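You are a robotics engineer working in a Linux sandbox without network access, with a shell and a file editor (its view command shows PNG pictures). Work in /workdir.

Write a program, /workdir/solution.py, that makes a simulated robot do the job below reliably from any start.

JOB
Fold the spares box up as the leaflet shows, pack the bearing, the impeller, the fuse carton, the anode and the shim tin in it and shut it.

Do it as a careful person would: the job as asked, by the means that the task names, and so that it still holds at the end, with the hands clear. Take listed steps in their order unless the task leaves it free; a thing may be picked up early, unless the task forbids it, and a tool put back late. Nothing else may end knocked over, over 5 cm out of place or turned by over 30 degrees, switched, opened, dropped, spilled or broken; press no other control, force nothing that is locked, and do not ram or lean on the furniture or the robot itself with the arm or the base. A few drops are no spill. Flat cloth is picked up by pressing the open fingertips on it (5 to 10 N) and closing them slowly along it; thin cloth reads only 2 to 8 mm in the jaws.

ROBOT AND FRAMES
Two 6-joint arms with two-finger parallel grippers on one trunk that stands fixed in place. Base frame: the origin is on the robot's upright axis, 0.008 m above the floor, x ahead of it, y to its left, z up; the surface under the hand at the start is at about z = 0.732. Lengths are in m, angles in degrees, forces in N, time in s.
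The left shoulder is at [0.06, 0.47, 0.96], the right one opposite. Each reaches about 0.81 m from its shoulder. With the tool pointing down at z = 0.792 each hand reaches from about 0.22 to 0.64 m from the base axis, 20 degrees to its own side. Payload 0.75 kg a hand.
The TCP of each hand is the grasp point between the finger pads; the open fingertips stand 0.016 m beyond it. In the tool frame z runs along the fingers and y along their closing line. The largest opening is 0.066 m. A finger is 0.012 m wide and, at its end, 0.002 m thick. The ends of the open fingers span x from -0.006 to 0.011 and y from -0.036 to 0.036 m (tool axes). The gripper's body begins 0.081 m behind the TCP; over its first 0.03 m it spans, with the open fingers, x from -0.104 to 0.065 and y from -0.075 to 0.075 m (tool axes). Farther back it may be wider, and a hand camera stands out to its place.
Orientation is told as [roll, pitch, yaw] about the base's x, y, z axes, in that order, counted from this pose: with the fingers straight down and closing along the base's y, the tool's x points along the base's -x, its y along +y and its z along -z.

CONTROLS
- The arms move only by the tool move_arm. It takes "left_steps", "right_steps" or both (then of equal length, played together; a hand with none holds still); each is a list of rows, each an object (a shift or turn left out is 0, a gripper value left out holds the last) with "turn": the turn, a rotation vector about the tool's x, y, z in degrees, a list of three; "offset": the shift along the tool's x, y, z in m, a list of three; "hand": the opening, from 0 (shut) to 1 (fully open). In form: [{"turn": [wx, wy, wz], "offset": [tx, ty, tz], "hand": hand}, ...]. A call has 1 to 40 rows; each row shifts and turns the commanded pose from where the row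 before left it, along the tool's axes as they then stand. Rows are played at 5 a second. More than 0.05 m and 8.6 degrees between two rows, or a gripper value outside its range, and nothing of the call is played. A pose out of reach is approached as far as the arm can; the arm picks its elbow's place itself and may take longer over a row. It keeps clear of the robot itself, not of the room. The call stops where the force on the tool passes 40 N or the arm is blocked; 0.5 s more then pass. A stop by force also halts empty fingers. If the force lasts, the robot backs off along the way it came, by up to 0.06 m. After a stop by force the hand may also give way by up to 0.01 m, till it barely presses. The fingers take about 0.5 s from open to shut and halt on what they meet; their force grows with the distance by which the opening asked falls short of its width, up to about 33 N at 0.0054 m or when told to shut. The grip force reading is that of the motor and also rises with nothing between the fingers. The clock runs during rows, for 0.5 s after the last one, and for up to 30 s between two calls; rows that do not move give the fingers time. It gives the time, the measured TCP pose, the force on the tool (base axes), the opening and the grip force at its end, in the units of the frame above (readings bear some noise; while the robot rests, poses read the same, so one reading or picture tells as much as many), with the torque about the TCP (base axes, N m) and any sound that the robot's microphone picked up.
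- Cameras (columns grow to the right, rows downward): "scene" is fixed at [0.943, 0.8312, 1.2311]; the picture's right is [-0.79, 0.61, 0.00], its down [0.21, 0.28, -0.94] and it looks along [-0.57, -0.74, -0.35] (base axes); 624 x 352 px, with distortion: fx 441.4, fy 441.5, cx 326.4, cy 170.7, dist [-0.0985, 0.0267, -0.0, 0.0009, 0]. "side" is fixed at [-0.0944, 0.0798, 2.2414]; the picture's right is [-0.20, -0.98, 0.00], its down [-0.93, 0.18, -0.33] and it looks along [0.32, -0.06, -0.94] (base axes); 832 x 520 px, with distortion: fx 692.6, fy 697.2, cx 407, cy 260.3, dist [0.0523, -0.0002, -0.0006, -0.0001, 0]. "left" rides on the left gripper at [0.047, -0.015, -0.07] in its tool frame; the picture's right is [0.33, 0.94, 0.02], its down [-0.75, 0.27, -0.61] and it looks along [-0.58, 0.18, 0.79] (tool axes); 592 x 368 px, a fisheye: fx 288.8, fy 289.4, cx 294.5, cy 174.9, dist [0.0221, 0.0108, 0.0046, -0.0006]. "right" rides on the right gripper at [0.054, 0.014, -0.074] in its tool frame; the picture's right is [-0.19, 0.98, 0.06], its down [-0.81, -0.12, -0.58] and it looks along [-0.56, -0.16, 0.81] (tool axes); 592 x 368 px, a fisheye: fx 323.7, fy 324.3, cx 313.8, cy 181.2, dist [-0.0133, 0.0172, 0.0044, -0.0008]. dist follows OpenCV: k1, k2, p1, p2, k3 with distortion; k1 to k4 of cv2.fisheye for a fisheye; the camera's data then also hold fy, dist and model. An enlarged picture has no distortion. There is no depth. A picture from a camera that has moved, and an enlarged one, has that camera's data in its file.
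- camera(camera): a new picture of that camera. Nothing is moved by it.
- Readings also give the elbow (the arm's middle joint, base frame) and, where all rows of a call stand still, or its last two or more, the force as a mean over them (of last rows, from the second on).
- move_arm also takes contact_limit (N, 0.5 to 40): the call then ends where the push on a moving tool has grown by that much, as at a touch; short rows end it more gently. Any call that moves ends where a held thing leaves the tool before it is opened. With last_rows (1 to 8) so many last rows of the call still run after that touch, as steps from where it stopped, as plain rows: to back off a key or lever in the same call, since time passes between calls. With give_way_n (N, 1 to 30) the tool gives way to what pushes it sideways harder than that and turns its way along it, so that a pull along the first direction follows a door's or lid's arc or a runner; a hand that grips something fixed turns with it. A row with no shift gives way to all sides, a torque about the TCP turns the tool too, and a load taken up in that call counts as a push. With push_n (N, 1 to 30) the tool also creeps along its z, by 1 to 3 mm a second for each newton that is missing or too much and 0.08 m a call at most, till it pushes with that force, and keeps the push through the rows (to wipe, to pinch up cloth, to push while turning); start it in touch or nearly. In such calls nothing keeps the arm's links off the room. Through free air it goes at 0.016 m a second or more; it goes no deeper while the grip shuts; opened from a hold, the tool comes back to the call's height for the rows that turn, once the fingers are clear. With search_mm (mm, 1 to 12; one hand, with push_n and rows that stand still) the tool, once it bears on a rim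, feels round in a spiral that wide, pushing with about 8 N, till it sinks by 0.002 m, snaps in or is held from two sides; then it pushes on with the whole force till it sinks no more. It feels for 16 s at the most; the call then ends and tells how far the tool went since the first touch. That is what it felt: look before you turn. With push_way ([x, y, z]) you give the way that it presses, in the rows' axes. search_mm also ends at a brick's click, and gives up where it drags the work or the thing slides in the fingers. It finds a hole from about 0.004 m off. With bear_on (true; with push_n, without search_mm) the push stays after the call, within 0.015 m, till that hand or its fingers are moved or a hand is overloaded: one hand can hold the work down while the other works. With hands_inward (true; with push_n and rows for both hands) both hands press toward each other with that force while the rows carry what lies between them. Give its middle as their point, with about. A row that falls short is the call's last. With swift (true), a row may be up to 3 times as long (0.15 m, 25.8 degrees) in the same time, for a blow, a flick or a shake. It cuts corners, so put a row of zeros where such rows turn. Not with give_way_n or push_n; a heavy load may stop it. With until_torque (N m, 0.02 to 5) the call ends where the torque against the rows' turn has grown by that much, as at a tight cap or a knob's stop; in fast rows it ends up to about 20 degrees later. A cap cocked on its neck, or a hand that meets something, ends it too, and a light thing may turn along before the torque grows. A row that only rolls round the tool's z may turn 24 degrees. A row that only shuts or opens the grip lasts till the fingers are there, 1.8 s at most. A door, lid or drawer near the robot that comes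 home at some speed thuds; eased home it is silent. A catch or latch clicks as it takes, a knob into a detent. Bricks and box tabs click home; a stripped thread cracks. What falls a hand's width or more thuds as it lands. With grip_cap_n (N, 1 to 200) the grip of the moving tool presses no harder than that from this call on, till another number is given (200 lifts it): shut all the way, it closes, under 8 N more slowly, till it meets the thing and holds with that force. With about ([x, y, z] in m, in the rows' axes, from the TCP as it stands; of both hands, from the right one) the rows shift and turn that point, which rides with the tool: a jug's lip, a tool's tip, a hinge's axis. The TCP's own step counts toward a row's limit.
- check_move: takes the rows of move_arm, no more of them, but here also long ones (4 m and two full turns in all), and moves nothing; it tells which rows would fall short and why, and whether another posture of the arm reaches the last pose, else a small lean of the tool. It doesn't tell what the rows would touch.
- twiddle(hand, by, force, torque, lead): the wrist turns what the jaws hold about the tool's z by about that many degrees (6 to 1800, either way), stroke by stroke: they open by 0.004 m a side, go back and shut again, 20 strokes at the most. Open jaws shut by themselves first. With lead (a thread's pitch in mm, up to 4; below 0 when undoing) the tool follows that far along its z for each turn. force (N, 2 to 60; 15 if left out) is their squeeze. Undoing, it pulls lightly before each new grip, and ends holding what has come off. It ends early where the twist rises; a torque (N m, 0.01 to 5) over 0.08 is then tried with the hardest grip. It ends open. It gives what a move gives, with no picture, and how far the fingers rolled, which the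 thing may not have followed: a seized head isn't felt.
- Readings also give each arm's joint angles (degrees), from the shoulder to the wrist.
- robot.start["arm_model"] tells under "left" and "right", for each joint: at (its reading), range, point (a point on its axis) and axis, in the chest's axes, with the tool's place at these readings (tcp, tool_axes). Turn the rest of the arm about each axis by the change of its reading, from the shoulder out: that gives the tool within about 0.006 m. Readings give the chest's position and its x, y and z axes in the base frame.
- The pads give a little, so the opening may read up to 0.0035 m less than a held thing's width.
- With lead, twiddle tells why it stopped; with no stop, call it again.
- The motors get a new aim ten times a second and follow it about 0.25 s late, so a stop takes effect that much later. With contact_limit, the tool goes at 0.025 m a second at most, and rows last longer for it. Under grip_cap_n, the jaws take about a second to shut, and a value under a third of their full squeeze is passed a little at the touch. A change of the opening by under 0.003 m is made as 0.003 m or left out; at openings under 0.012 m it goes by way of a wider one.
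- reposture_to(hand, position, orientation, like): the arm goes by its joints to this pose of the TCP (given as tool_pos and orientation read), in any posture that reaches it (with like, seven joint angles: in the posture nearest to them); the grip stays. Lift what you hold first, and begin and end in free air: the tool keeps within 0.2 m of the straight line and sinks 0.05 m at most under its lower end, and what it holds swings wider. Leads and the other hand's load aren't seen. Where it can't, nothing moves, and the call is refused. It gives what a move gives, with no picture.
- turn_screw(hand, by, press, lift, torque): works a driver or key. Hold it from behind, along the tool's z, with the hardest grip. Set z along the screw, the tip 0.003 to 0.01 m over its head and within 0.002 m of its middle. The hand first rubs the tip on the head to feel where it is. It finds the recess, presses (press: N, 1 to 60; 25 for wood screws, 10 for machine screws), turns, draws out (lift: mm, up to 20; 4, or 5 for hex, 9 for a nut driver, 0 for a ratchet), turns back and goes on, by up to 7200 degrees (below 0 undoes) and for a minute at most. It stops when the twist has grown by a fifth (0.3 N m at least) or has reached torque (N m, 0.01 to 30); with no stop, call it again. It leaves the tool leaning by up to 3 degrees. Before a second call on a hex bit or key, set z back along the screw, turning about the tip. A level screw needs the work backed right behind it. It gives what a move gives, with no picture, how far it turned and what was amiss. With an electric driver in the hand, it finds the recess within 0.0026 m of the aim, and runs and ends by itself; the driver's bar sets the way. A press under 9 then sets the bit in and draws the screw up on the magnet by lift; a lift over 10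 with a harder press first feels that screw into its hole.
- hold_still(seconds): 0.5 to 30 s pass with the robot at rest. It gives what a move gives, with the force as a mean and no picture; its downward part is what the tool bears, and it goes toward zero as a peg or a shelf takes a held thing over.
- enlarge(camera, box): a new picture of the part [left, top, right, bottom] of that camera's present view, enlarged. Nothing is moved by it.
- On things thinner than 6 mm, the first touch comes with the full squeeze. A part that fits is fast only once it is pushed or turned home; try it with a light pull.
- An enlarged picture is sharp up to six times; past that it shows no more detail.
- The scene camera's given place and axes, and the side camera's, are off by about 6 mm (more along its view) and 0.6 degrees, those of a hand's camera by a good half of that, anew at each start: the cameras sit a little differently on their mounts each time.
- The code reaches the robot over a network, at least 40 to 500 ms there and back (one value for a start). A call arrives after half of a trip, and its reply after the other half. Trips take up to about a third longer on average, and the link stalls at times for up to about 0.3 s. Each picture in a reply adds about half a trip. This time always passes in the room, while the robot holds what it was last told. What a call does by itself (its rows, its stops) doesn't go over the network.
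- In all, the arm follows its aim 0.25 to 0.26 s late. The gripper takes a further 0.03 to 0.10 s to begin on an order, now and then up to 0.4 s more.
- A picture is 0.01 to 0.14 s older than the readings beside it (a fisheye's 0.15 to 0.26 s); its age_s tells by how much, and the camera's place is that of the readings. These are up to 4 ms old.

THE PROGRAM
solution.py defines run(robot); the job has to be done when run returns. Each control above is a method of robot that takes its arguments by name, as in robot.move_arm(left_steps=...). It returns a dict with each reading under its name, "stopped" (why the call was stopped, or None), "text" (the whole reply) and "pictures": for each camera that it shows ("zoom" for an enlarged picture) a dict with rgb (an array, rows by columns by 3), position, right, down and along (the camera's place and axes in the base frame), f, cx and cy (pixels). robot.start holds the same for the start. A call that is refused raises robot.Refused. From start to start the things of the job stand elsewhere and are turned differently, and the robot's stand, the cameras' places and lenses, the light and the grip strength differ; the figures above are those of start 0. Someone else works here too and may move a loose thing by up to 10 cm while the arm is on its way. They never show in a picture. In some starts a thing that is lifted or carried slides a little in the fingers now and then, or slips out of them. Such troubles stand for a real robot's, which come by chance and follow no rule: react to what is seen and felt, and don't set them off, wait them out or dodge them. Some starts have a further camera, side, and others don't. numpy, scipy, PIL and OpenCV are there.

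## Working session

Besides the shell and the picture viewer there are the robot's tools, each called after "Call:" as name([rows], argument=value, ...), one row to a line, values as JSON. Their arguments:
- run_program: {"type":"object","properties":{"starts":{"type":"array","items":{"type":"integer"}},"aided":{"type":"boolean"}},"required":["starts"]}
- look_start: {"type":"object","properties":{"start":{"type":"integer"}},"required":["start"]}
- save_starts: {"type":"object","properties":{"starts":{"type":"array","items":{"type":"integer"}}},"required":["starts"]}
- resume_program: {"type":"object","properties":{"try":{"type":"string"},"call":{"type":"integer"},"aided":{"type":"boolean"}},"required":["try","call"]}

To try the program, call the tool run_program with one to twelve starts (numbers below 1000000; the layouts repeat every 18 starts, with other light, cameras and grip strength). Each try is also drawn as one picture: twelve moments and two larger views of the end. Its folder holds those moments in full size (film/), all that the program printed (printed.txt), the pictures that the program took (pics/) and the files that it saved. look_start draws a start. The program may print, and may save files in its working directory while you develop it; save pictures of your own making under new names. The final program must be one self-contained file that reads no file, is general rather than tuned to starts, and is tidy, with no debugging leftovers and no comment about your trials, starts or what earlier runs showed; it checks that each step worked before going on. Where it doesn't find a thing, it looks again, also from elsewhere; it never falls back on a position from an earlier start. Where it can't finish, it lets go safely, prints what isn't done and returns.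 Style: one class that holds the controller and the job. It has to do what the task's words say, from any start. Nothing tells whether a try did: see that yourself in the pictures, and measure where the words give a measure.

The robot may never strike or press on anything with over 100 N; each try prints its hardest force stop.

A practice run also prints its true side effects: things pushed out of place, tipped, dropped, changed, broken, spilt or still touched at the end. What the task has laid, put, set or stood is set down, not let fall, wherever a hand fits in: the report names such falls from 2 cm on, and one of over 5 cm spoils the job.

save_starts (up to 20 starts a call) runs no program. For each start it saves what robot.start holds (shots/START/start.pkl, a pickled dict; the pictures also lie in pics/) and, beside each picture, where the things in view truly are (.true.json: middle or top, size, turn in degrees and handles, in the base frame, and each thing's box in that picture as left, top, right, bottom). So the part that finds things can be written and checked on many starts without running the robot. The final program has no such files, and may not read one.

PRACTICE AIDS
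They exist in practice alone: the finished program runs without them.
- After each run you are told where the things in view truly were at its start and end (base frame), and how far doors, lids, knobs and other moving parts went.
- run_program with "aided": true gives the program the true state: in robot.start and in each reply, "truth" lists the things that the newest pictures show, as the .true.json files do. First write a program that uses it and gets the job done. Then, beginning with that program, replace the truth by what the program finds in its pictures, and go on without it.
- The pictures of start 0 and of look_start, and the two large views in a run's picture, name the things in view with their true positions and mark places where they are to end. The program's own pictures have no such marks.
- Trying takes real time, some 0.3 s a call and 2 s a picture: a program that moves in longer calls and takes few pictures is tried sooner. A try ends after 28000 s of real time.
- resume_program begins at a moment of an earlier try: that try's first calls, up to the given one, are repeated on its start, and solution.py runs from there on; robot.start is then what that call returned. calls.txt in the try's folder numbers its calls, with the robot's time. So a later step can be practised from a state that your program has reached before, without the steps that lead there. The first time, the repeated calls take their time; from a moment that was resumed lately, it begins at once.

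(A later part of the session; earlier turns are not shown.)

```bash
cd /workdir; ls dev; cat solution.py
```

```text
__pycache__
blank.png
cal1.pkl
cal1.py
cal2.py
core.py
dry.py
geo.py
grip.py
hinge.py
id1.py
l1.png
l2.png
lib0.py
m_scene0.png
m_scene1.png
m_side0.png
m_side1.png
map.py
mont.py
rect.py
tipchk.py
top.png
top.py
vis.py
import sys; sys.path.insert(0,'/workdir/dev')
from core import *
sin=lambda a:np.sin(rad(a)); cos=lambda a:np.cos(rad(a))
def RX(a): return se3([0,0,0,rad(a),0,0])
def RY(a): return se3([0,0,0,0,rad(a),0])
def at(*p): return T_(np.eye(3),np.array(p)/1000)
def run(robot):
    s=Core(robot,'/workdir/runs/044_start9/b.pkl'); h='right'; L='left'
    def rec(a,ks='bw l lf rlw llw',h=L): print(a,*[f"{k}{s.ang[k]}" for k in ks.split() if k in s.ang],end=' '); s.rec('',h,'x'); print()
    G=s.at(h); s.unpress(h); s.line(h,at(0,-83,3)@RX(7)@at(0,83,0)@G); rec('tilt')
    P=lambda y,z,l:tool([0,y+5,z],[0,l],90)
    def A(a): r=np.interp(a,[3,10,40],[240,226,215]); return P(82+r*cos(a),r*sin(a),np.interp(a,[20,60],[28,45]))
    s.swing(L,P(340,70,28),hand=.6); s.line(L,[P(340,13,28),A(3),A(6),A(10)],step=15); s.line(h,G); s.press(h,1.5); rec('under')
    s.line(L,[A(b) for b in range(13,99,5)],step=20); rec('up','bw l lf rbe lbe')
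    s.line(L,[A(b) for b in range(95,35,-5)]+[P(330,190,40)],step=20); rec('off'); s.sync(); s.mark('a')
    if s.ang.get('bw',45)<30: return
    Lid=lambda a:at(0,81.7,0)@RX(a)@at(0,-81.7,0)
    for g in(1,-1):
        T=lambda x,y,z:tool([x,y,z],[0,90],0)
        W=lambda a,y:Lid(45)@at(92*g,0,0)@RY(-g*a)@T(26*g,y,0)
        s.swing(L,W(0,345),hand=.7); s.line(L,W(0,251),step=20); s.grip(L,0,grip_cap_n=200); rec('grip')
        for a0,a1 in((0,60),(60,120)): s.line(L,[W(a,251) for a in range(a0+10,a1+1,10)]); rec(a1)
        s.zoom('scene',(0,150,100),.25); s.line(L,[W(a,251) for a in range(110,59,-10)]); s.grip(L,.3); s.line(L,W(60,345),step=20); rec('off')
    s.mark('b')
```

```bash
cd /workdir; cat dev/core.py; cat dev/geo.py
```

```text
from vis import *
import pickle,os,glob
from PIL import Image
np.set_printoptions(suppress=True,linewidth=200,precision=3)
TIP=T_(np.eye(3),[.004,0,.016]); rad=np.radians
def unit(v): v=np.array(v,float); return v/np.linalg.norm(v)
def tool(p,lean,fwd):
    """p mm; lean=(deg toward +X, deg toward +Y) of the wrist; fwd = heading (deg) of the camera block"""
    R=Rot.from_rotvec([-lean[1],lean[0],0],degrees=True).as_matrix()@ori([0,0,fwd]); return T_(R,np.array(p)/1000)
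def finger(T,y): return T@T_(np.eye(3),[0,-y/1000,0])
def lag(h,q,way):
    P,A,T=chain(h,q); rr=lambda p,o:(p-o)@Rz(q[0])[:,0]
    g=ap(T,[-.02,0,-.097]); f=P[2]+.625*(P[3]-P[2])
    t2=9.81*(.545*rr(P[2],P[1])+.73*rr(f,P[1])+.705*rr(g,P[1])); t3=9.81*(.73*rr(f,P[2])+.705*rr(g,P[2]))
    tw=A[3:]@np.cross(g-P[3],[0,0,-6.9])
    mid=np.r_[0,.35+.152*t2,.09*t3,tw*[1.3,.4,0]]; half=np.array([.16,.64+.074*t2,.33+.06*t3,.22,.3,.22])
    return rad(mid-half*way)
class Core:
    def __init__(s,robot,resume=None):
        s.robot=robot; s.r=robot.start; s.n=0; s.ang={}; s.shots=[]
        if resume:
            s.__dict__.update(pickle.load(open(resume,'rb'))); s.shots=[]; return
        s.zero={h:np.zeros(6) for h in HANDS}; s.way={h:np.zeros(6) for h in HANDS}; s.sent={}; s.aim={}; s.trim={h:np.zeros(6) for h in HANDS}
        for h in HANDS:
            T=T_(ori([0,0,0]),[.33,.4 if h=='left' else -.4,1.02])
            s.call('reposture_to',hand=h,position=T[:3,3].tolist(),orientation=[0,0,0]); s.sent[h]=ik(h,T); s.aim[h]=ik(h,T)
    def mark(s,name):
        pickle.dump({k:v for k,v in s.__dict__.items() if k not in('robot','shots')},open(name+'.pkl','wb')); print('MARK',name,s.n)
    def call(s,name,**kw):
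        r=getattr(s.robot,name)(**kw); s.n+=1
        if 'left_tool_pos' in r: s.r=r
        s.ang={}
        for t in r.get('truth') or []:
            if 'now' in t: s.ang[''.join(w[0] for w in t['name'][11:].split())]=round(t['now'])
            if t['name']=='spares box': s.tb=t
        return r
    def q(s,h): return ik(h,meas(s.r,h),measq(s.r,h))+s.zero[h]
    def tip(s,h): return inv(s.B)@fk(h,s.q(h))@TIP
    def at(s,h): return inv(s.B)@fk(h,s.aim[h])@TIP
    def solve(s,h,T,near=None):
        q=ik(h,s.B@T@inv(TIP),near)
        if q is None or (q<QLO+.03).any() or (q>QHI-.03).any(): raise Exception(f'reach {h} {T[:3,3]} {q if q is None else np.degrees(q)}')
        return q
    def play(s,h,qs,hand=None,**kw):
        todo=[]; cmd=lambda q:q-s.zero[h]-lag(h,q,s.way[h])+s.trim[h]
        for q,w in zip(qs,hand if isinstance(hand,list) else [hand]*len(qs)):
            d=q-s.aim[h]; way=np.where(np.abs(d)>2e-4,np.sign(d),s.way[h])
            if s.trim[h][1]: way[1]=1
            flip=(way!=s.way[h])&(np.abs(d)>.003); s.way[h]=way
            if flip[1]: todo.append((cmd(s.aim[h]),w))
            todo.append((cmd(q),w)); s.aim[h]=q
        while todo:
            rows=[]; own=[]
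            for i,(c,w) in enumerate(todo[:30]):
                D=log3(inv(fk(h,s.sent[h]))@fk(h,c))
                for c in np.linspace(s.sent[h],c,2+int(max(np.linalg.norm(D[:3])/.047,np.linalg.norm(D[3:])/rad(8.2))))[1:]:
                    D=log3(inv(fk(h,s.sent[h]))@fk(h,c)); s.sent[h]=c; own.append(i)
                    rows.append({'offset':D[:3].tolist(),'turn':np.degrees(D[3:]).tolist()})
                    if w is not None: rows[-1]['hand']=float(w)
                if len(rows)>35: break
            r=s.call('move_arm',**{h+'_steps':rows},**kw)
            for l in r['text'].split('\n'):
                if not l.startswith(('left','right','time_s','chest','stopped')): print(l[:120])
            if r['stopped']:
                for o in HANDS: s.sent[o]=s.q(o)-s.zero[o]
                o=HANDS[h=='left']
                if s.trim[o][1]: s.play(o,[s.aim[o]])
                if 'left the tool' in r['stopped']: print('(lost)',end=''); todo=todo[own[int(r['stopped'].split()[3])-1]:]; continue
                print('STOP',r['stopped'][:90]); s.aim[h]=s.q(h); return
            todo=todo[own[-1]+1:]
    def fix(s,h):
        for k in range(2):
            d=s.q(h)-s.aim[h]; s.sent[h]=s.sent[h]+d; q=s.aim[h]; s.play(h,[q-rad(2)*np.ones(6),q])
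    def swing(s,h,T,hand=None):
        q=s.solve(h,T); n=int(np.ceil(np.linalg.norm((q-s.aim[h])*[2,2,1.5,1,1,1])/rad(6)))
        s.play(h,np.linspace(s.aim[h],q,n+1)[1:],hand)
    def line(s,h,Ts,step=10,hand=None,**kw):
        A=s.at(h); q=s.aim[h]; qs=[]
        for T in (Ts if isinstance(Ts,list) else [Ts]):
            w=Rot.from_matrix(A[:3,:3].T@T[:3,:3]).as_rotvec(); d=(T-A)[:3,3]
            n=int(max(1,np.ceil(np.linalg.norm(d)*1000/step-1e-6),np.ceil(np.linalg.norm(w)/rad(6))))
            for i in range(1,n+1): q=s.solve(h,T_(A[:3,:3]@Rot.from_rotvec(w*i/n).as_matrix(),A[:3,3]+d*i/n),q); qs.append(q)
            A=T
        s.play(h,qs,hand,**kw)
    def show(s,h,y=0,tag=''):
        e=lambda T:ap(T,[0,y/1000,0])*1000
        print(tag,h[0],'aim',e(s.at(h)).round(),'is',e(s.tip(h)).round(1),'F',(s.B[:3,:3].T@s.r[h+'_force']).round(),{k:v for k,v in s.ang.items() if v},(ap(inv(s.B),s.tb['centre'])*1000).round(),s.tb['yaw'],s.tb['tilt'])
    def zoom(s,cam,p=(0,0,0),half=.2):
        c=s.cams[cam]; P=ap(inv(camT(c))@s.B,np.array(p)/1000); u,v=proj(c,P); H,W=c['rgb'].shape[:2]; a=half/P[2]*c['f']
        r=s.call('enlarge',camera=cam,box=[int(max(0,u-a)),int(max(0,v-a*H/W)),int(min(W,u+a)),int(min(H,v+a*H/W))]); s.shots.append(r['pictures']['zoom']['rgb']); s.sheet()
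    def cam(s,h): s.shots.append(s.call('camera',camera=h)['pictures'][h]['rgb']); s.sheet()
    def sheet(s):
        ims=[cv2.resize(i,(600,372)) for i in s.shots]; ims+=[ims[0]*0]*(-len(ims)%3)
        Image.fromarray(np.vstack([np.hstack(ims[k:k+3]) for k in range(0,len(ims),3)])).save('sheet.png')
    def sync(s,yaw=None):
        """box frame from truth"""
        r=s.call('hold_still',seconds=.5); P=[];W=[]
        for t in r['truth']:
            n={'bw':'back','fw':'front','ls':'sideL','rs':'sideR'}.get(''.join(w[0] for w in t['name'][11:].split()))
            if n and 'pivot' in t: P.append(PANELS[n][1][0]); W.append(t['pivot'][:2])
        P=np.array(P+[(0,0)])/1000; W=np.array(W+[s.tb['centre'][:2]])
        x=least_squares(lambda x:np.r_[(P@Rz(x[2])[:2,:2].T+x[:2]-W).ravel(),(x[2]-rad(s.tb['yaw']))*.06],[0,0,0]).x
        s.B=T_(Rz(x[2]),[x[0],x[1],s.B[2,3]])
    def press(s,h,deg):
        s.trim[h][1]=rad(deg); s.way[h][1]=1; s.play(h,[s.aim[h]])
    def unpress(s,h): s.trim[h][1]=0
    def rest(s,h,hand=None):
        s.trim[h][:]=0; s.aim[h]=s.q(h); s.way[h][:]=0; s.play(h,[s.aim[h]],hand)
    def grip(s,h,hand,**kw): s.play(h,[s.aim[h]],hand,**kw)
    def nine(s):
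        s.zero={'left':rad([.27,.1,-.3,-2.8,-.95,1.17]),'right':rad([-2.3,.4,-.7,4.03,2.8,-1.6])}; s.B=T_(Rz(rad(20.6)),[.381,-.103,.7413+.0013]); s.cams=s.robot.start['pictures']
    def rec(s,a,h='right',n=None):
        c=ap(inv(s.B),s.tb['centre'])*1000
        print(f"{a}:{s.ang.get(n) if n else ' '.join(k+str(v) for k,v in s.ang.items() if v)} w{s.r[h+'_opening']*1000:.0f} N{s.r[h+'_grip_force']:.0f} P{s.r[h+'_force'][2]:.0f} @{c[0]:.0f},{c[1]:.0f},{s.tb['yaw']:.0f}"+(f" tilt{s.tb['tilt']}" if s.tb['tilt'] else ''),end=' | ' if n else '\n')
    def poses(s,h,Ts,hand=None,**kw):
        q=s.aim[h]; qs=[]
        for T in Ts: q=s.solve(h,T,q); qs.append(q)
        s.play(h,qs,hand,**kw)
    def stroke(s,h,F,L,th,n,pr,pitch=0,g=1,end=152):
        """F: crease frame (x outward, z up) in box frame"""
        def P(d,z,a,w): return F@T_(Ry(-rad(a))@Rot.from_euler('x',pitch,degrees=True).as_matrix()@ori([0,0,90*g]),[-d/1000,0,z/1000+.005*abs(np.sin(rad(pitch)))])@T_(np.eye(3),[0,-g*w/2000,0])
        sin=lambda a:np.sin(rad(a)); cos=lambda a:np.cos(rad(a)); W=lambda:s.r[h+'_opening']*1000
        s0=L*sin(th)+2; d=min(62-L*cos(th)-.087*s0,36)
        def plan(a):
            e=np.degrees(np.arcsin(min((s0+d*sin(a))/L,sin(max(65,min(th,80)))))); return min(66,L*cos(e)+d*cos(a)-.087*(L*sin(e)-d*sin(a))+1.5*sin(e))
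        s.line(h,[P(d,75,-2,66),P(d,14,-2,66),P(d,4,-2,66)],hand=1,step=15); s.press(h,pr*(1 if th<15 else .8))
        s.grip(h,(plan(-2)-8)/66,grip_cap_n=12 if th<6 else 9 if th<15 else 8); s.rec('c',h,n); d0=d-33+W()/2
        for A in ((3,9,15,21),(27,33,38)):
            s.poses(h,[P(d0+1+.15*a,3,a,plan(a)) for a in A],[(plan(a)-(8 if th<30 else 3))/66 for a in A]); s.rec(A[-1],h,n)
        if th>=30:
            w1=(d*sin(end)+3)/sin(end-38)-3; ws=np.linspace(W(),w1,int((W()-w1)/4)+2)[1:]
            s.poses(h,[P(d0+6,3,38,w) for w in ws],list(ws/66),grip_cap_n=20); s.rec('end',h,n); s.cam(h)
        w=W(); s.trim[h][1]=rad(.8); s.grip(h,min(1,(w+6)/66))
        ws=np.linspace(min(66,w+6),66,6); s.poses(h,[P(d0+.1*a,3,a,w) for a,w in zip(np.linspace(33,5,6),ws)],list(ws/66)); s.unpress(h)
        s.line(h,P(d0,75,0,66),step=15); s.rec('off',h,n); th=s.ang.get(n,th+30); s.sync(); print(); return th
def crease(x,y,a): return T_(Rz(rad(a)),[x/1000,y/1000,0])
def balls(h,q,w):
    P,A,T=chain(h,q); c=.015*(1 if h=='right' else -1)
    G=[(.004-.12*t,g*(w/2+.27*t),.016-t,.004+.22*t) for t in(.005,.018,.035,.06) for g in(1,-1)]
    G+=[(0,y,-.09,.021) for y in(-.055,-.028,0,.028,.055)]+[(0,0,-.125,.033),(0,0,-.165,.03),(-.082,0,-.105,.033),(-.045,0,-.115,.022),(.056,c,-.086,.022)]
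    G=np.array(G); C=ap(T,G[:,:3]); t=np.linspace(0,1,8)[:,None]
    return np.vstack([C,P[3]+t*(P[2]-P[3])]),np.r_[G[:,3],[.033]*8]
def gaps(s):
    (a,ra),(b,rb)=[balls(h,s.aim[h],s.r[h+'_opening']) for h in HANDS]; C=np.vstack([a[8:],b[8:]]); r=np.r_[ra[8:],rb[8:]]
    n=np.array([np.cos(.245),np.sin(.245),0]); L=C-[.645,-.083,.874]; lf=np.hypot(np.hypot(L@(n*.866-[0,0,.5]),np.maximum(abs(L@(n*.5+[0,0,.866]))-.15,0)),np.maximum(abs(L@[-n[1],n[0],0])-.21,0))
    return dict(arms=(np.linalg.norm(a[:,None]-b,axis=2)-ra[:,None]-rb).min(),table=(C[:,2]-r).min()-s.B[2,3],plate=(np.hypot(np.maximum(C[:,0]-.17,0),np.maximum(C[:,2]-.833,0))-r).min()-.02,leaflet=(lf-r).min())
def prise(s,h,F,L,n,pr,g=1,roll=-2.5,top=38):
    sin=lambda a:np.sin(rad(a)); cos=lambda a:np.cos(rad(a)); W=lambda:s.r[h+'_opening']*1000
    def P(d,z,a,w): return F@T_(Ry(-rad(a))@ori([0,0,90*g]),[-d/1000,0,z/1000])@T_(np.eye(3),[0,-g*w/2000,0])
    d=62-L; u=lambda:(inv(F)@s.tip(h))[0,3]*1000
    s.line(h,P(d,60,roll,66),hand=1,step=15)
    for k in range(5):
        s.line(h,[P(d,14,roll,66),P(d,4,roll,66)],hand=1,step=15); s.press(h,pr); u0=u(); T=inv(F)@s.tip(h)
        s.grip(h,53/66,grip_cap_n=12); print('roll',roll,'is',np.degrees(T[0,2]).round(1),(T[2,3]*1000).round(1),'du',round(u()-u0,1),end=' '); s.rec('c',h,n)
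        if s.r[h+'_grip_force']>7 and W()>55.5 and u()-u0<1: break
        roll+=1 if u()>u0 else -1.3; s.unpress(h); s.line(h,P(d,25,roll,66),hand=1); print()
    else: return
    for a in (1,2,3,4): s.poses(h,[P(d-33+W()/2,4,roll+a,W())],(W()-8)/66); s.rec(roll+a,h,n)
    w=W(); d0=d-33+w/2
    plan=lambda a:L*np.sqrt(1-((2+d0*sin(a))/L)**2)+d0*cos(a)
    for A in ((3,9,15,21),(27,33,top)):
        s.poses(h,[P(d0+1+.15*a,3,a,plan(a)) for a in A],[(plan(a)-8)/66 for a in A]); s.rec(A[-1],h,n)
    w=min(66,W()+6); s.trim[h][1]=rad(.8); s.grip(h,w/66)
    ws=np.linspace(w,66,6); s.poses(h,[P(d0+.1*a,3,a,w) for a,w in zip(np.linspace(33,5,6),ws)],list(ws/66)); s.unpress(h)
    s.line(h,P(d0,75,0,66),step=15); s.rec('off',h,n); s.sync(); print()
import numpy as np, cv2
from scipy.spatial.transform import Rotation as Rot
HANDS=('left','right')
SHOULDER={'left':np.array([.06,.47,.96]),'right':np.array([.06,-.47,.96])}
SIGN={'left':np.array([-1,1,1,-1,1,-1.]),'right':np.ones(6)}
QLO=np.radians([-175,-104,14,-175,-105,-175]); QHI=np.radians([175,70,178,175,126,175])
R0=np.diag([-1.,1,-1])
def ori(rpy): return Rot.from_euler('xyz',rpy,degrees=True).as_matrix()@R0
def rpy(R): return Rot.from_matrix(R@R0).as_euler('xyz',degrees=True)
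def Rz(a): c,s=np.cos(a),np.sin(a); return np.array([[c,-s,0],[s,c,0],[0,0,1]])
def Ry(a): c,s=np.cos(a),np.sin(a); return np.array([[c,0,s],[0,1,0],[-s,0,c]])
def T_(R,p): T=np.eye(4); T[:3,:3]=R; T[:3,3]=p; return T
def chain(h,q):
    A=Rz(q[0]); B=A@Ry(q[1]); C=B@Ry(q[2]); D=C@Rz(q[3]); E=D@Ry(q[4]); F=E@Rz(q[5])
    s=SHOULDER[h]; e=s+B@[.05955,0,.3]; w=e+.3*C[:,2]; p=w+.19974*F[:,2]
    return np.array([s,s,e,w,w,w]),np.array([A[:,2],A[:,1],A[:,1],C[:,2],D[:,1],F[:,2]]),T_(F,p)
def fk(h,q): return chain(h,q)[2]
def jac(h,q):
    P,A,T=chain(h,q); return np.vstack([np.cross(A,T[:3,3]-P).T,A.T])
def ik(h,T,near=None):
    w=T[:3,3]-.19974*T[:3,2]-SHOULDER[h]; L1=np.hypot(.05955,.3); off=np.arctan2(.05955,.3)
    d=np.linalg.norm(w); c=(d*d-L1*L1-.09)/(2*L1*.3)
    if abs(c)>1: return None
    b=np.arccos(c); q1=np.arctan2(w[1],w[0])
    q2=np.arctan2(np.hypot(w[0],w[1]),w[2])-np.arctan2(.3*np.sin(b),L1+.3*c)-off; q3=b+off
    M=(Rz(q1)@Ry(q2+q3)).T@T[:3,:3]
    sols=[np.array([q1,q2,q3,np.arctan2(s*M[1,2],s*M[0,2]),s*np.arccos(np.clip(M[2,2],-1,1)),np.arctan2(s*M[2,1],-s*M[2,0])]) for s in (1,-1)]
    return sols[0] if near is None else min(sols,key=lambda q:np.abs(q-near).sum())
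def meas(r,h): return T_(ori(r[h+'_orientation']),r[h+'_tool_pos'])
def measq(r,h): return np.radians(np.delete(r[h+'_joint angles'],2))*SIGN[h]
```

```bash
cd /workdir; cat dev/vis.py; cat dev/dry.py; cat runs/045_start9/printed.txt; ls runs/045_start9 runs/045_start9/film
```

```text
from geo import *
from scipy.optimize import least_squares
from scipy.ndimage import map_coordinates
def sym(half): return half+[(-x,y) for x,y in half[::-1]]
PANELS={'base':(None,None,sym([(96.6,-81.8),(96.6,81.7)])),
 'front':('base',((0,-81.8),(-1,0)),sym([(98.1,-131.7),(98.1,-81.8)])),
 'top':('front',((0,-130.6),(-1,0)),sym([(94.2,-137.4),(94.2,-130.6)])),
 'inner':('top',((0,-137.4),(-1,0)),sym([(35.5,-185.2),(37.2,-188),(69,-188),(71,-185.2),(91.2,-185.2),(94,-137.4)])),
 'back':('base',((0,81.7),(1,0)),sym([(96.7,81.7),(96.7,131.7)])),
 'lid':('back',((0,130.9),(1,0)),sym([(93,130.9),(93,284.8)])),
 'flap':('lid',((0,283.8),(1,0)),sym([(87.5,283.8),(75.7,325.3)]))}
for n,s in(('R',1),('L',-1)):
    m=lambda p:[(s*x,y) for x,y in p][::s]
    PANELS['side'+n]=('base',((s*96.6,0),(0,-s)),m([(96.6,-79),(145.8,-79),(145.8,79),(96.6,79)]))
    PANELS['fear'+n]=('side'+n,((s*121.7,-78.2),(-1,0)),m([(100,-138.6),(133.8,-138.6),(143.8,-119),(143.8,-78.2),(100,-78.2)]))
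    PANELS['bear'+n]=('side'+n,((s*121.7,78.3),(1,0)),m([(100,78.3),(143.8,78.3),(143.8,115.3),(133.8,135.1),(100,135.1)]))
    PANELS['wing'+n]=('lid',((s*92,207.5),(0,-s)),m([(92,137.5),(100.5,139),(108.5,144.4),(117,154),(125,166.5),(133,182.5),(133,262),(92,278)]))
SLOTS=[[(s*35,-73),(s*35,-77.6),(s*71.8,-77.6),(s*71.8,-73)] for s in(1,-1)]
def camT(c):
    U,_,V=np.linalg.svd(np.column_stack([c['right'],c['down'],c['along']])); return T_(U@V,c['position'])
def inv(T): return T_(T[:3,:3].T,-T[:3,:3].T@T[:3,3])
def ap(T,P): return np.asarray(P)@T[:3,:3].T+T[:3,3]
def se3(v): return T_(Rot.from_rotvec(v[3:6]).as_matrix(),v[:3])
def log3(T): return np.r_[T[:3,3],Rot.from_matrix(T[:3,:3]).as_rotvec()]
def proj(c,P):
    x,y,z=np.moveaxis(P,-1,0); k=c.get('dist')
    if c.get('model')=='fisheye':
        r=np.hypot(x,y)+1e-12; t=np.minimum(np.arctan2(r,z),1.7); s=t*(1+k[0]*t**2+k[1]*t**4+k[2]*t**6+k[3]*t**8)/r; x,y=x*s,y*s
    else:
        z=np.maximum(z,1e-3); x,y=x/z,y/z
        if k is not None:
            r=np.minimum(x*x+y*y,3); s=1+k[0]*r+k[1]*r*r+k[4]*r**3
            x,y=x*s+2*k[2]*x*y+k[3]*(r+2*x*x),y*s+k[2]*(r+2*y*y)+2*k[3]*x*y
    return np.stack([c['cx']+c['f']*x,c['cy']+c.get('fy',c['f'])*y],-1)
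def rays(c,uv):
    K=np.array([[c['f'],0,c['cx']],[0,c.get('fy',c['f']),c['cy']],[0,0,1]]); uv=np.asarray(uv,float).reshape(-1,1,2)
    n=cv2.fisheye.undistortPoints(uv,K,np.array(c['dist'],float)) if c.get('model')=='fisheye' else cv2.undistortPoints(uv,K,np.array(c.get('dist',[0]*5),float))
    d=np.c_[n[:,0],np.ones(len(n))]; return d/np.linalg.norm(d,axis=1)[:,None]
def sdf():
    m=np.zeros((3200,2400),'u1'); f=lambda p:np.round((np.array(p)+[300,330])*4*16).astype('i4')
    for n,(_,_,p) in PANELS.items(): cv2.fillPoly(m,[f(p)],1,shift=4)
    for p in SLOTS: cv2.fillPoly(m,[f(p)],0,shift=4)
    return (cv2.distanceTransform(1-m,2,0)-cv2.distanceTransform(m,2,0)+m)/4000
SDF=sdf()
def look(P): return map_coordinates(SDF,[(P[:,1]+.33)*4000,(P[:,0]+.3)*4000],order=1,mode='nearest')
def outline(c):
    im=cv2.GaussianBlur(c['rgb'].astype('f4'),(0,0),.8)+4
    w=np.log(im[...,0]/im[...,1]); card=(w>.07)&(im[...,0]>55)&(im[...,2]<.8*im[...,0]); green=(w<-.08)&(im[...,1]>35)
    card=cv2.morphologyEx(card.astype('u1'),cv2.MORPH_OPEN,np.ones((3,3)))
    e=(card-cv2.erode(card,cv2.getStructuringElement(cv2.MORPH_CROSS,(3,3))))&cv2.dilate(green.astype('u1'),np.ones((9,9)))
    v,u=np.nonzero(e); red=im[...,0]
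    g=np.c_[cv2.Sobel(red,5,1,0,ksize=5)[v,u],cv2.Sobel(red,5,0,1,ksize=5)[v,u]]; g/=np.linalg.norm(g,axis=1)[:,None]+1e-9
    ts=np.arange(-3,3.01,.25); p=np.c_[u,v][:,None]+ts[:,None]*g[:,None]
    pr=map_coordinates(red,[p[...,1],p[...,0]],order=3,mode='nearest'); k=np.gradient(pr,axis=1).argmax(1)
    return p[np.arange(len(p)),k]
"""kinematic dry run of solution.py (reach errors, typos)"""
import sys,os,pickle,runpy,io,contextlib,traceback
sys.path.insert(0,'/workdir/dev'); os.makedirs('/tmp/dry',exist_ok=True); os.chdir('/tmp/dry')
import core; from core import *
st=pickle.load(open('/workdir/shots/9/start.pkl','rb'))
def call(s,name,**kw):
    r=dict(st); r['stopped']=None; r['text']=''; s.n+=1
    for h in HANDS:
        if h in getattr(s,'aim',{}):
            q=s.aim[h]-s.zero[h]; T=fk(h,q); r[h+'_tool_pos']=T[:3,3]; r[h+'_orientation']=rpy(T[:3,:3]); r[h+'_joint angles']=np.insert(np.degrees(q)*SIGN[h],2,0)
            r[h+'_opening']=s.r[h+'_opening']
            for row in kw.get(h+'_steps',[]):
                if 'hand' in row: r[h+'_opening']=.066*row['hand']
    s.r=r
    if hasattr(s,'B') and name=='move_arm':
        g={k:round(v*1000) for k,v in gaps(s).items() if v<.006}
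        if g: print([f.lineno for f in traceback.extract_stack() if 'solution' in f.filename],g,file=sys.stderr)
    if hasattr(s,'B'): s.tb={'centre':list(s.B[:3,3]),'yaw':np.degrees(np.arctan2(s.B[1,0],s.B[0,0])),'tilt':0}
    r['truth']=[]; r['pictures']=dict(st['pictures'],zoom=st['pictures']['scene']); return r
Core.call=call
class R: start=st
try:
    with contextlib.redirect_stdout(io.StringIO()): runpy.run_path('/workdir/solution.py')['run'](R())
    print('dry ok')
except Exception as e:
    print([f.lineno for f in traceback.extract_tb(e.__traceback__) if 'solution' in f.filename],repr(e))
tilt l-1 lf5 rlw-1 llw0 :None w66 N0 P-7 @0,-1,7 tilt6 | 
under l6 lf7 rlw-1 llw0 :None w39 N0 P-8 @3,-4,7 | 
up bw0 l13 rbe71 lbe67 :None w39 N0 P-2 @3,-3,7 | 
off bw0 lf7 :None w39 N0 P-2 @3,-3,7 | 
MARK a 254
runs/045_start9:
a.pkl
calls.txt
film
film.png
printed.txt
solution.py

runs/045_start9/film:
00_386s.png
01_386s.png
02_407s.png
03_407s.png
04_407s.png
05_407s.png
06_428s.png
07_428s.png
08_428s.png
09_428s.png
10_428s.png
11_428s.png
```

View /workdir/runs/045_start9/film.png

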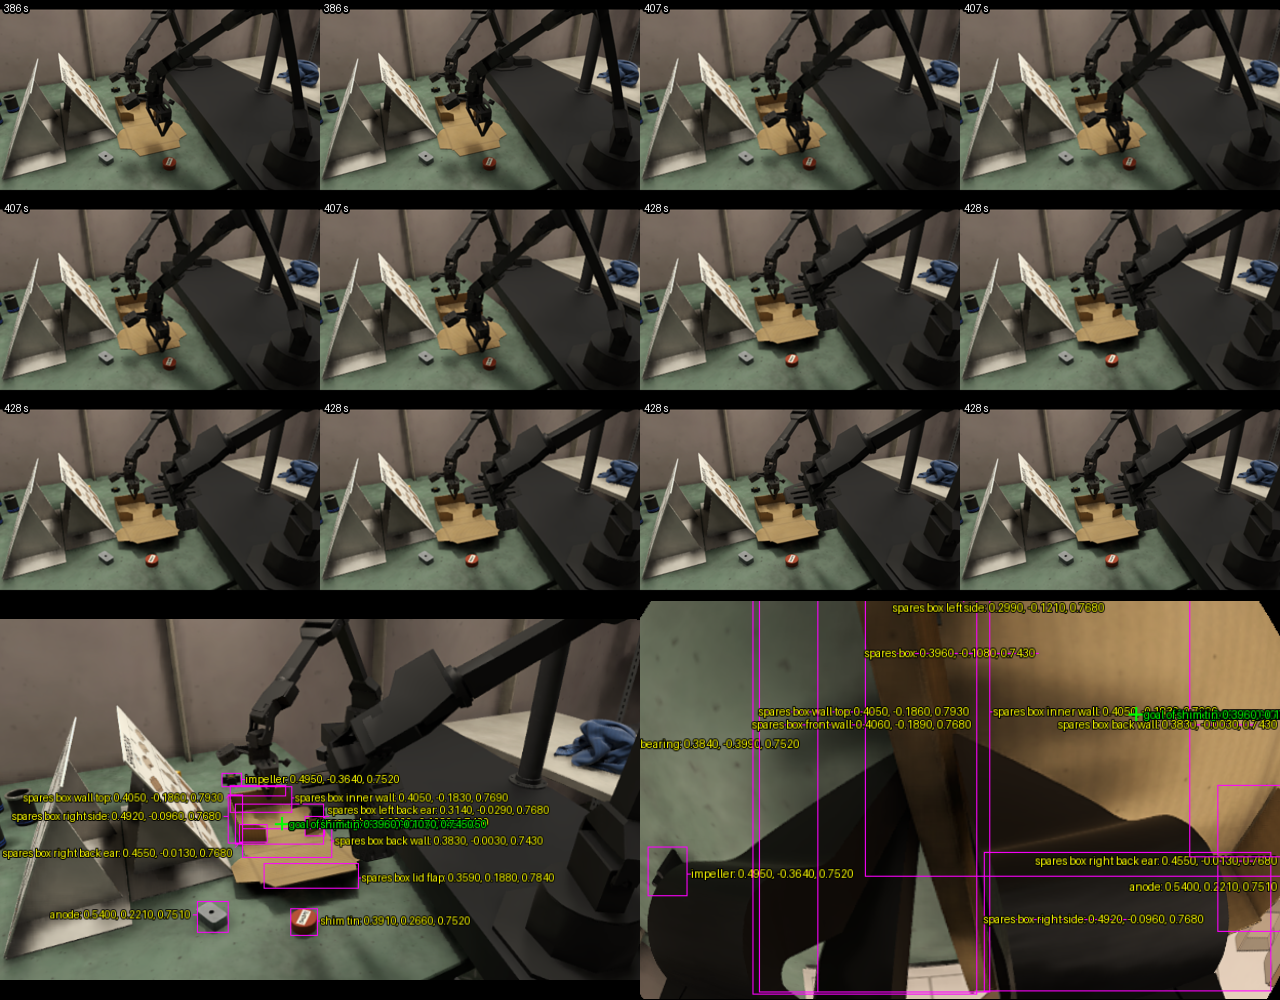

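```bash
cd /workdir; tail -12 runs/045_start9/calls.txt | cut -c1-300
```

```text
243 404.8 s move_arm
244 406.5 s move_arm
245 408.3 s move_arm
246 409.4 s hold_still
247 410.5 s move_arm
248 413.9 s move_arm
249 416.7 s move_arm
250 417.9 s move_arm
251 418.6 s move_arm
252 422.8 s move_arm
253 427.2 s move_arm
254 428.2 s hold_still
```

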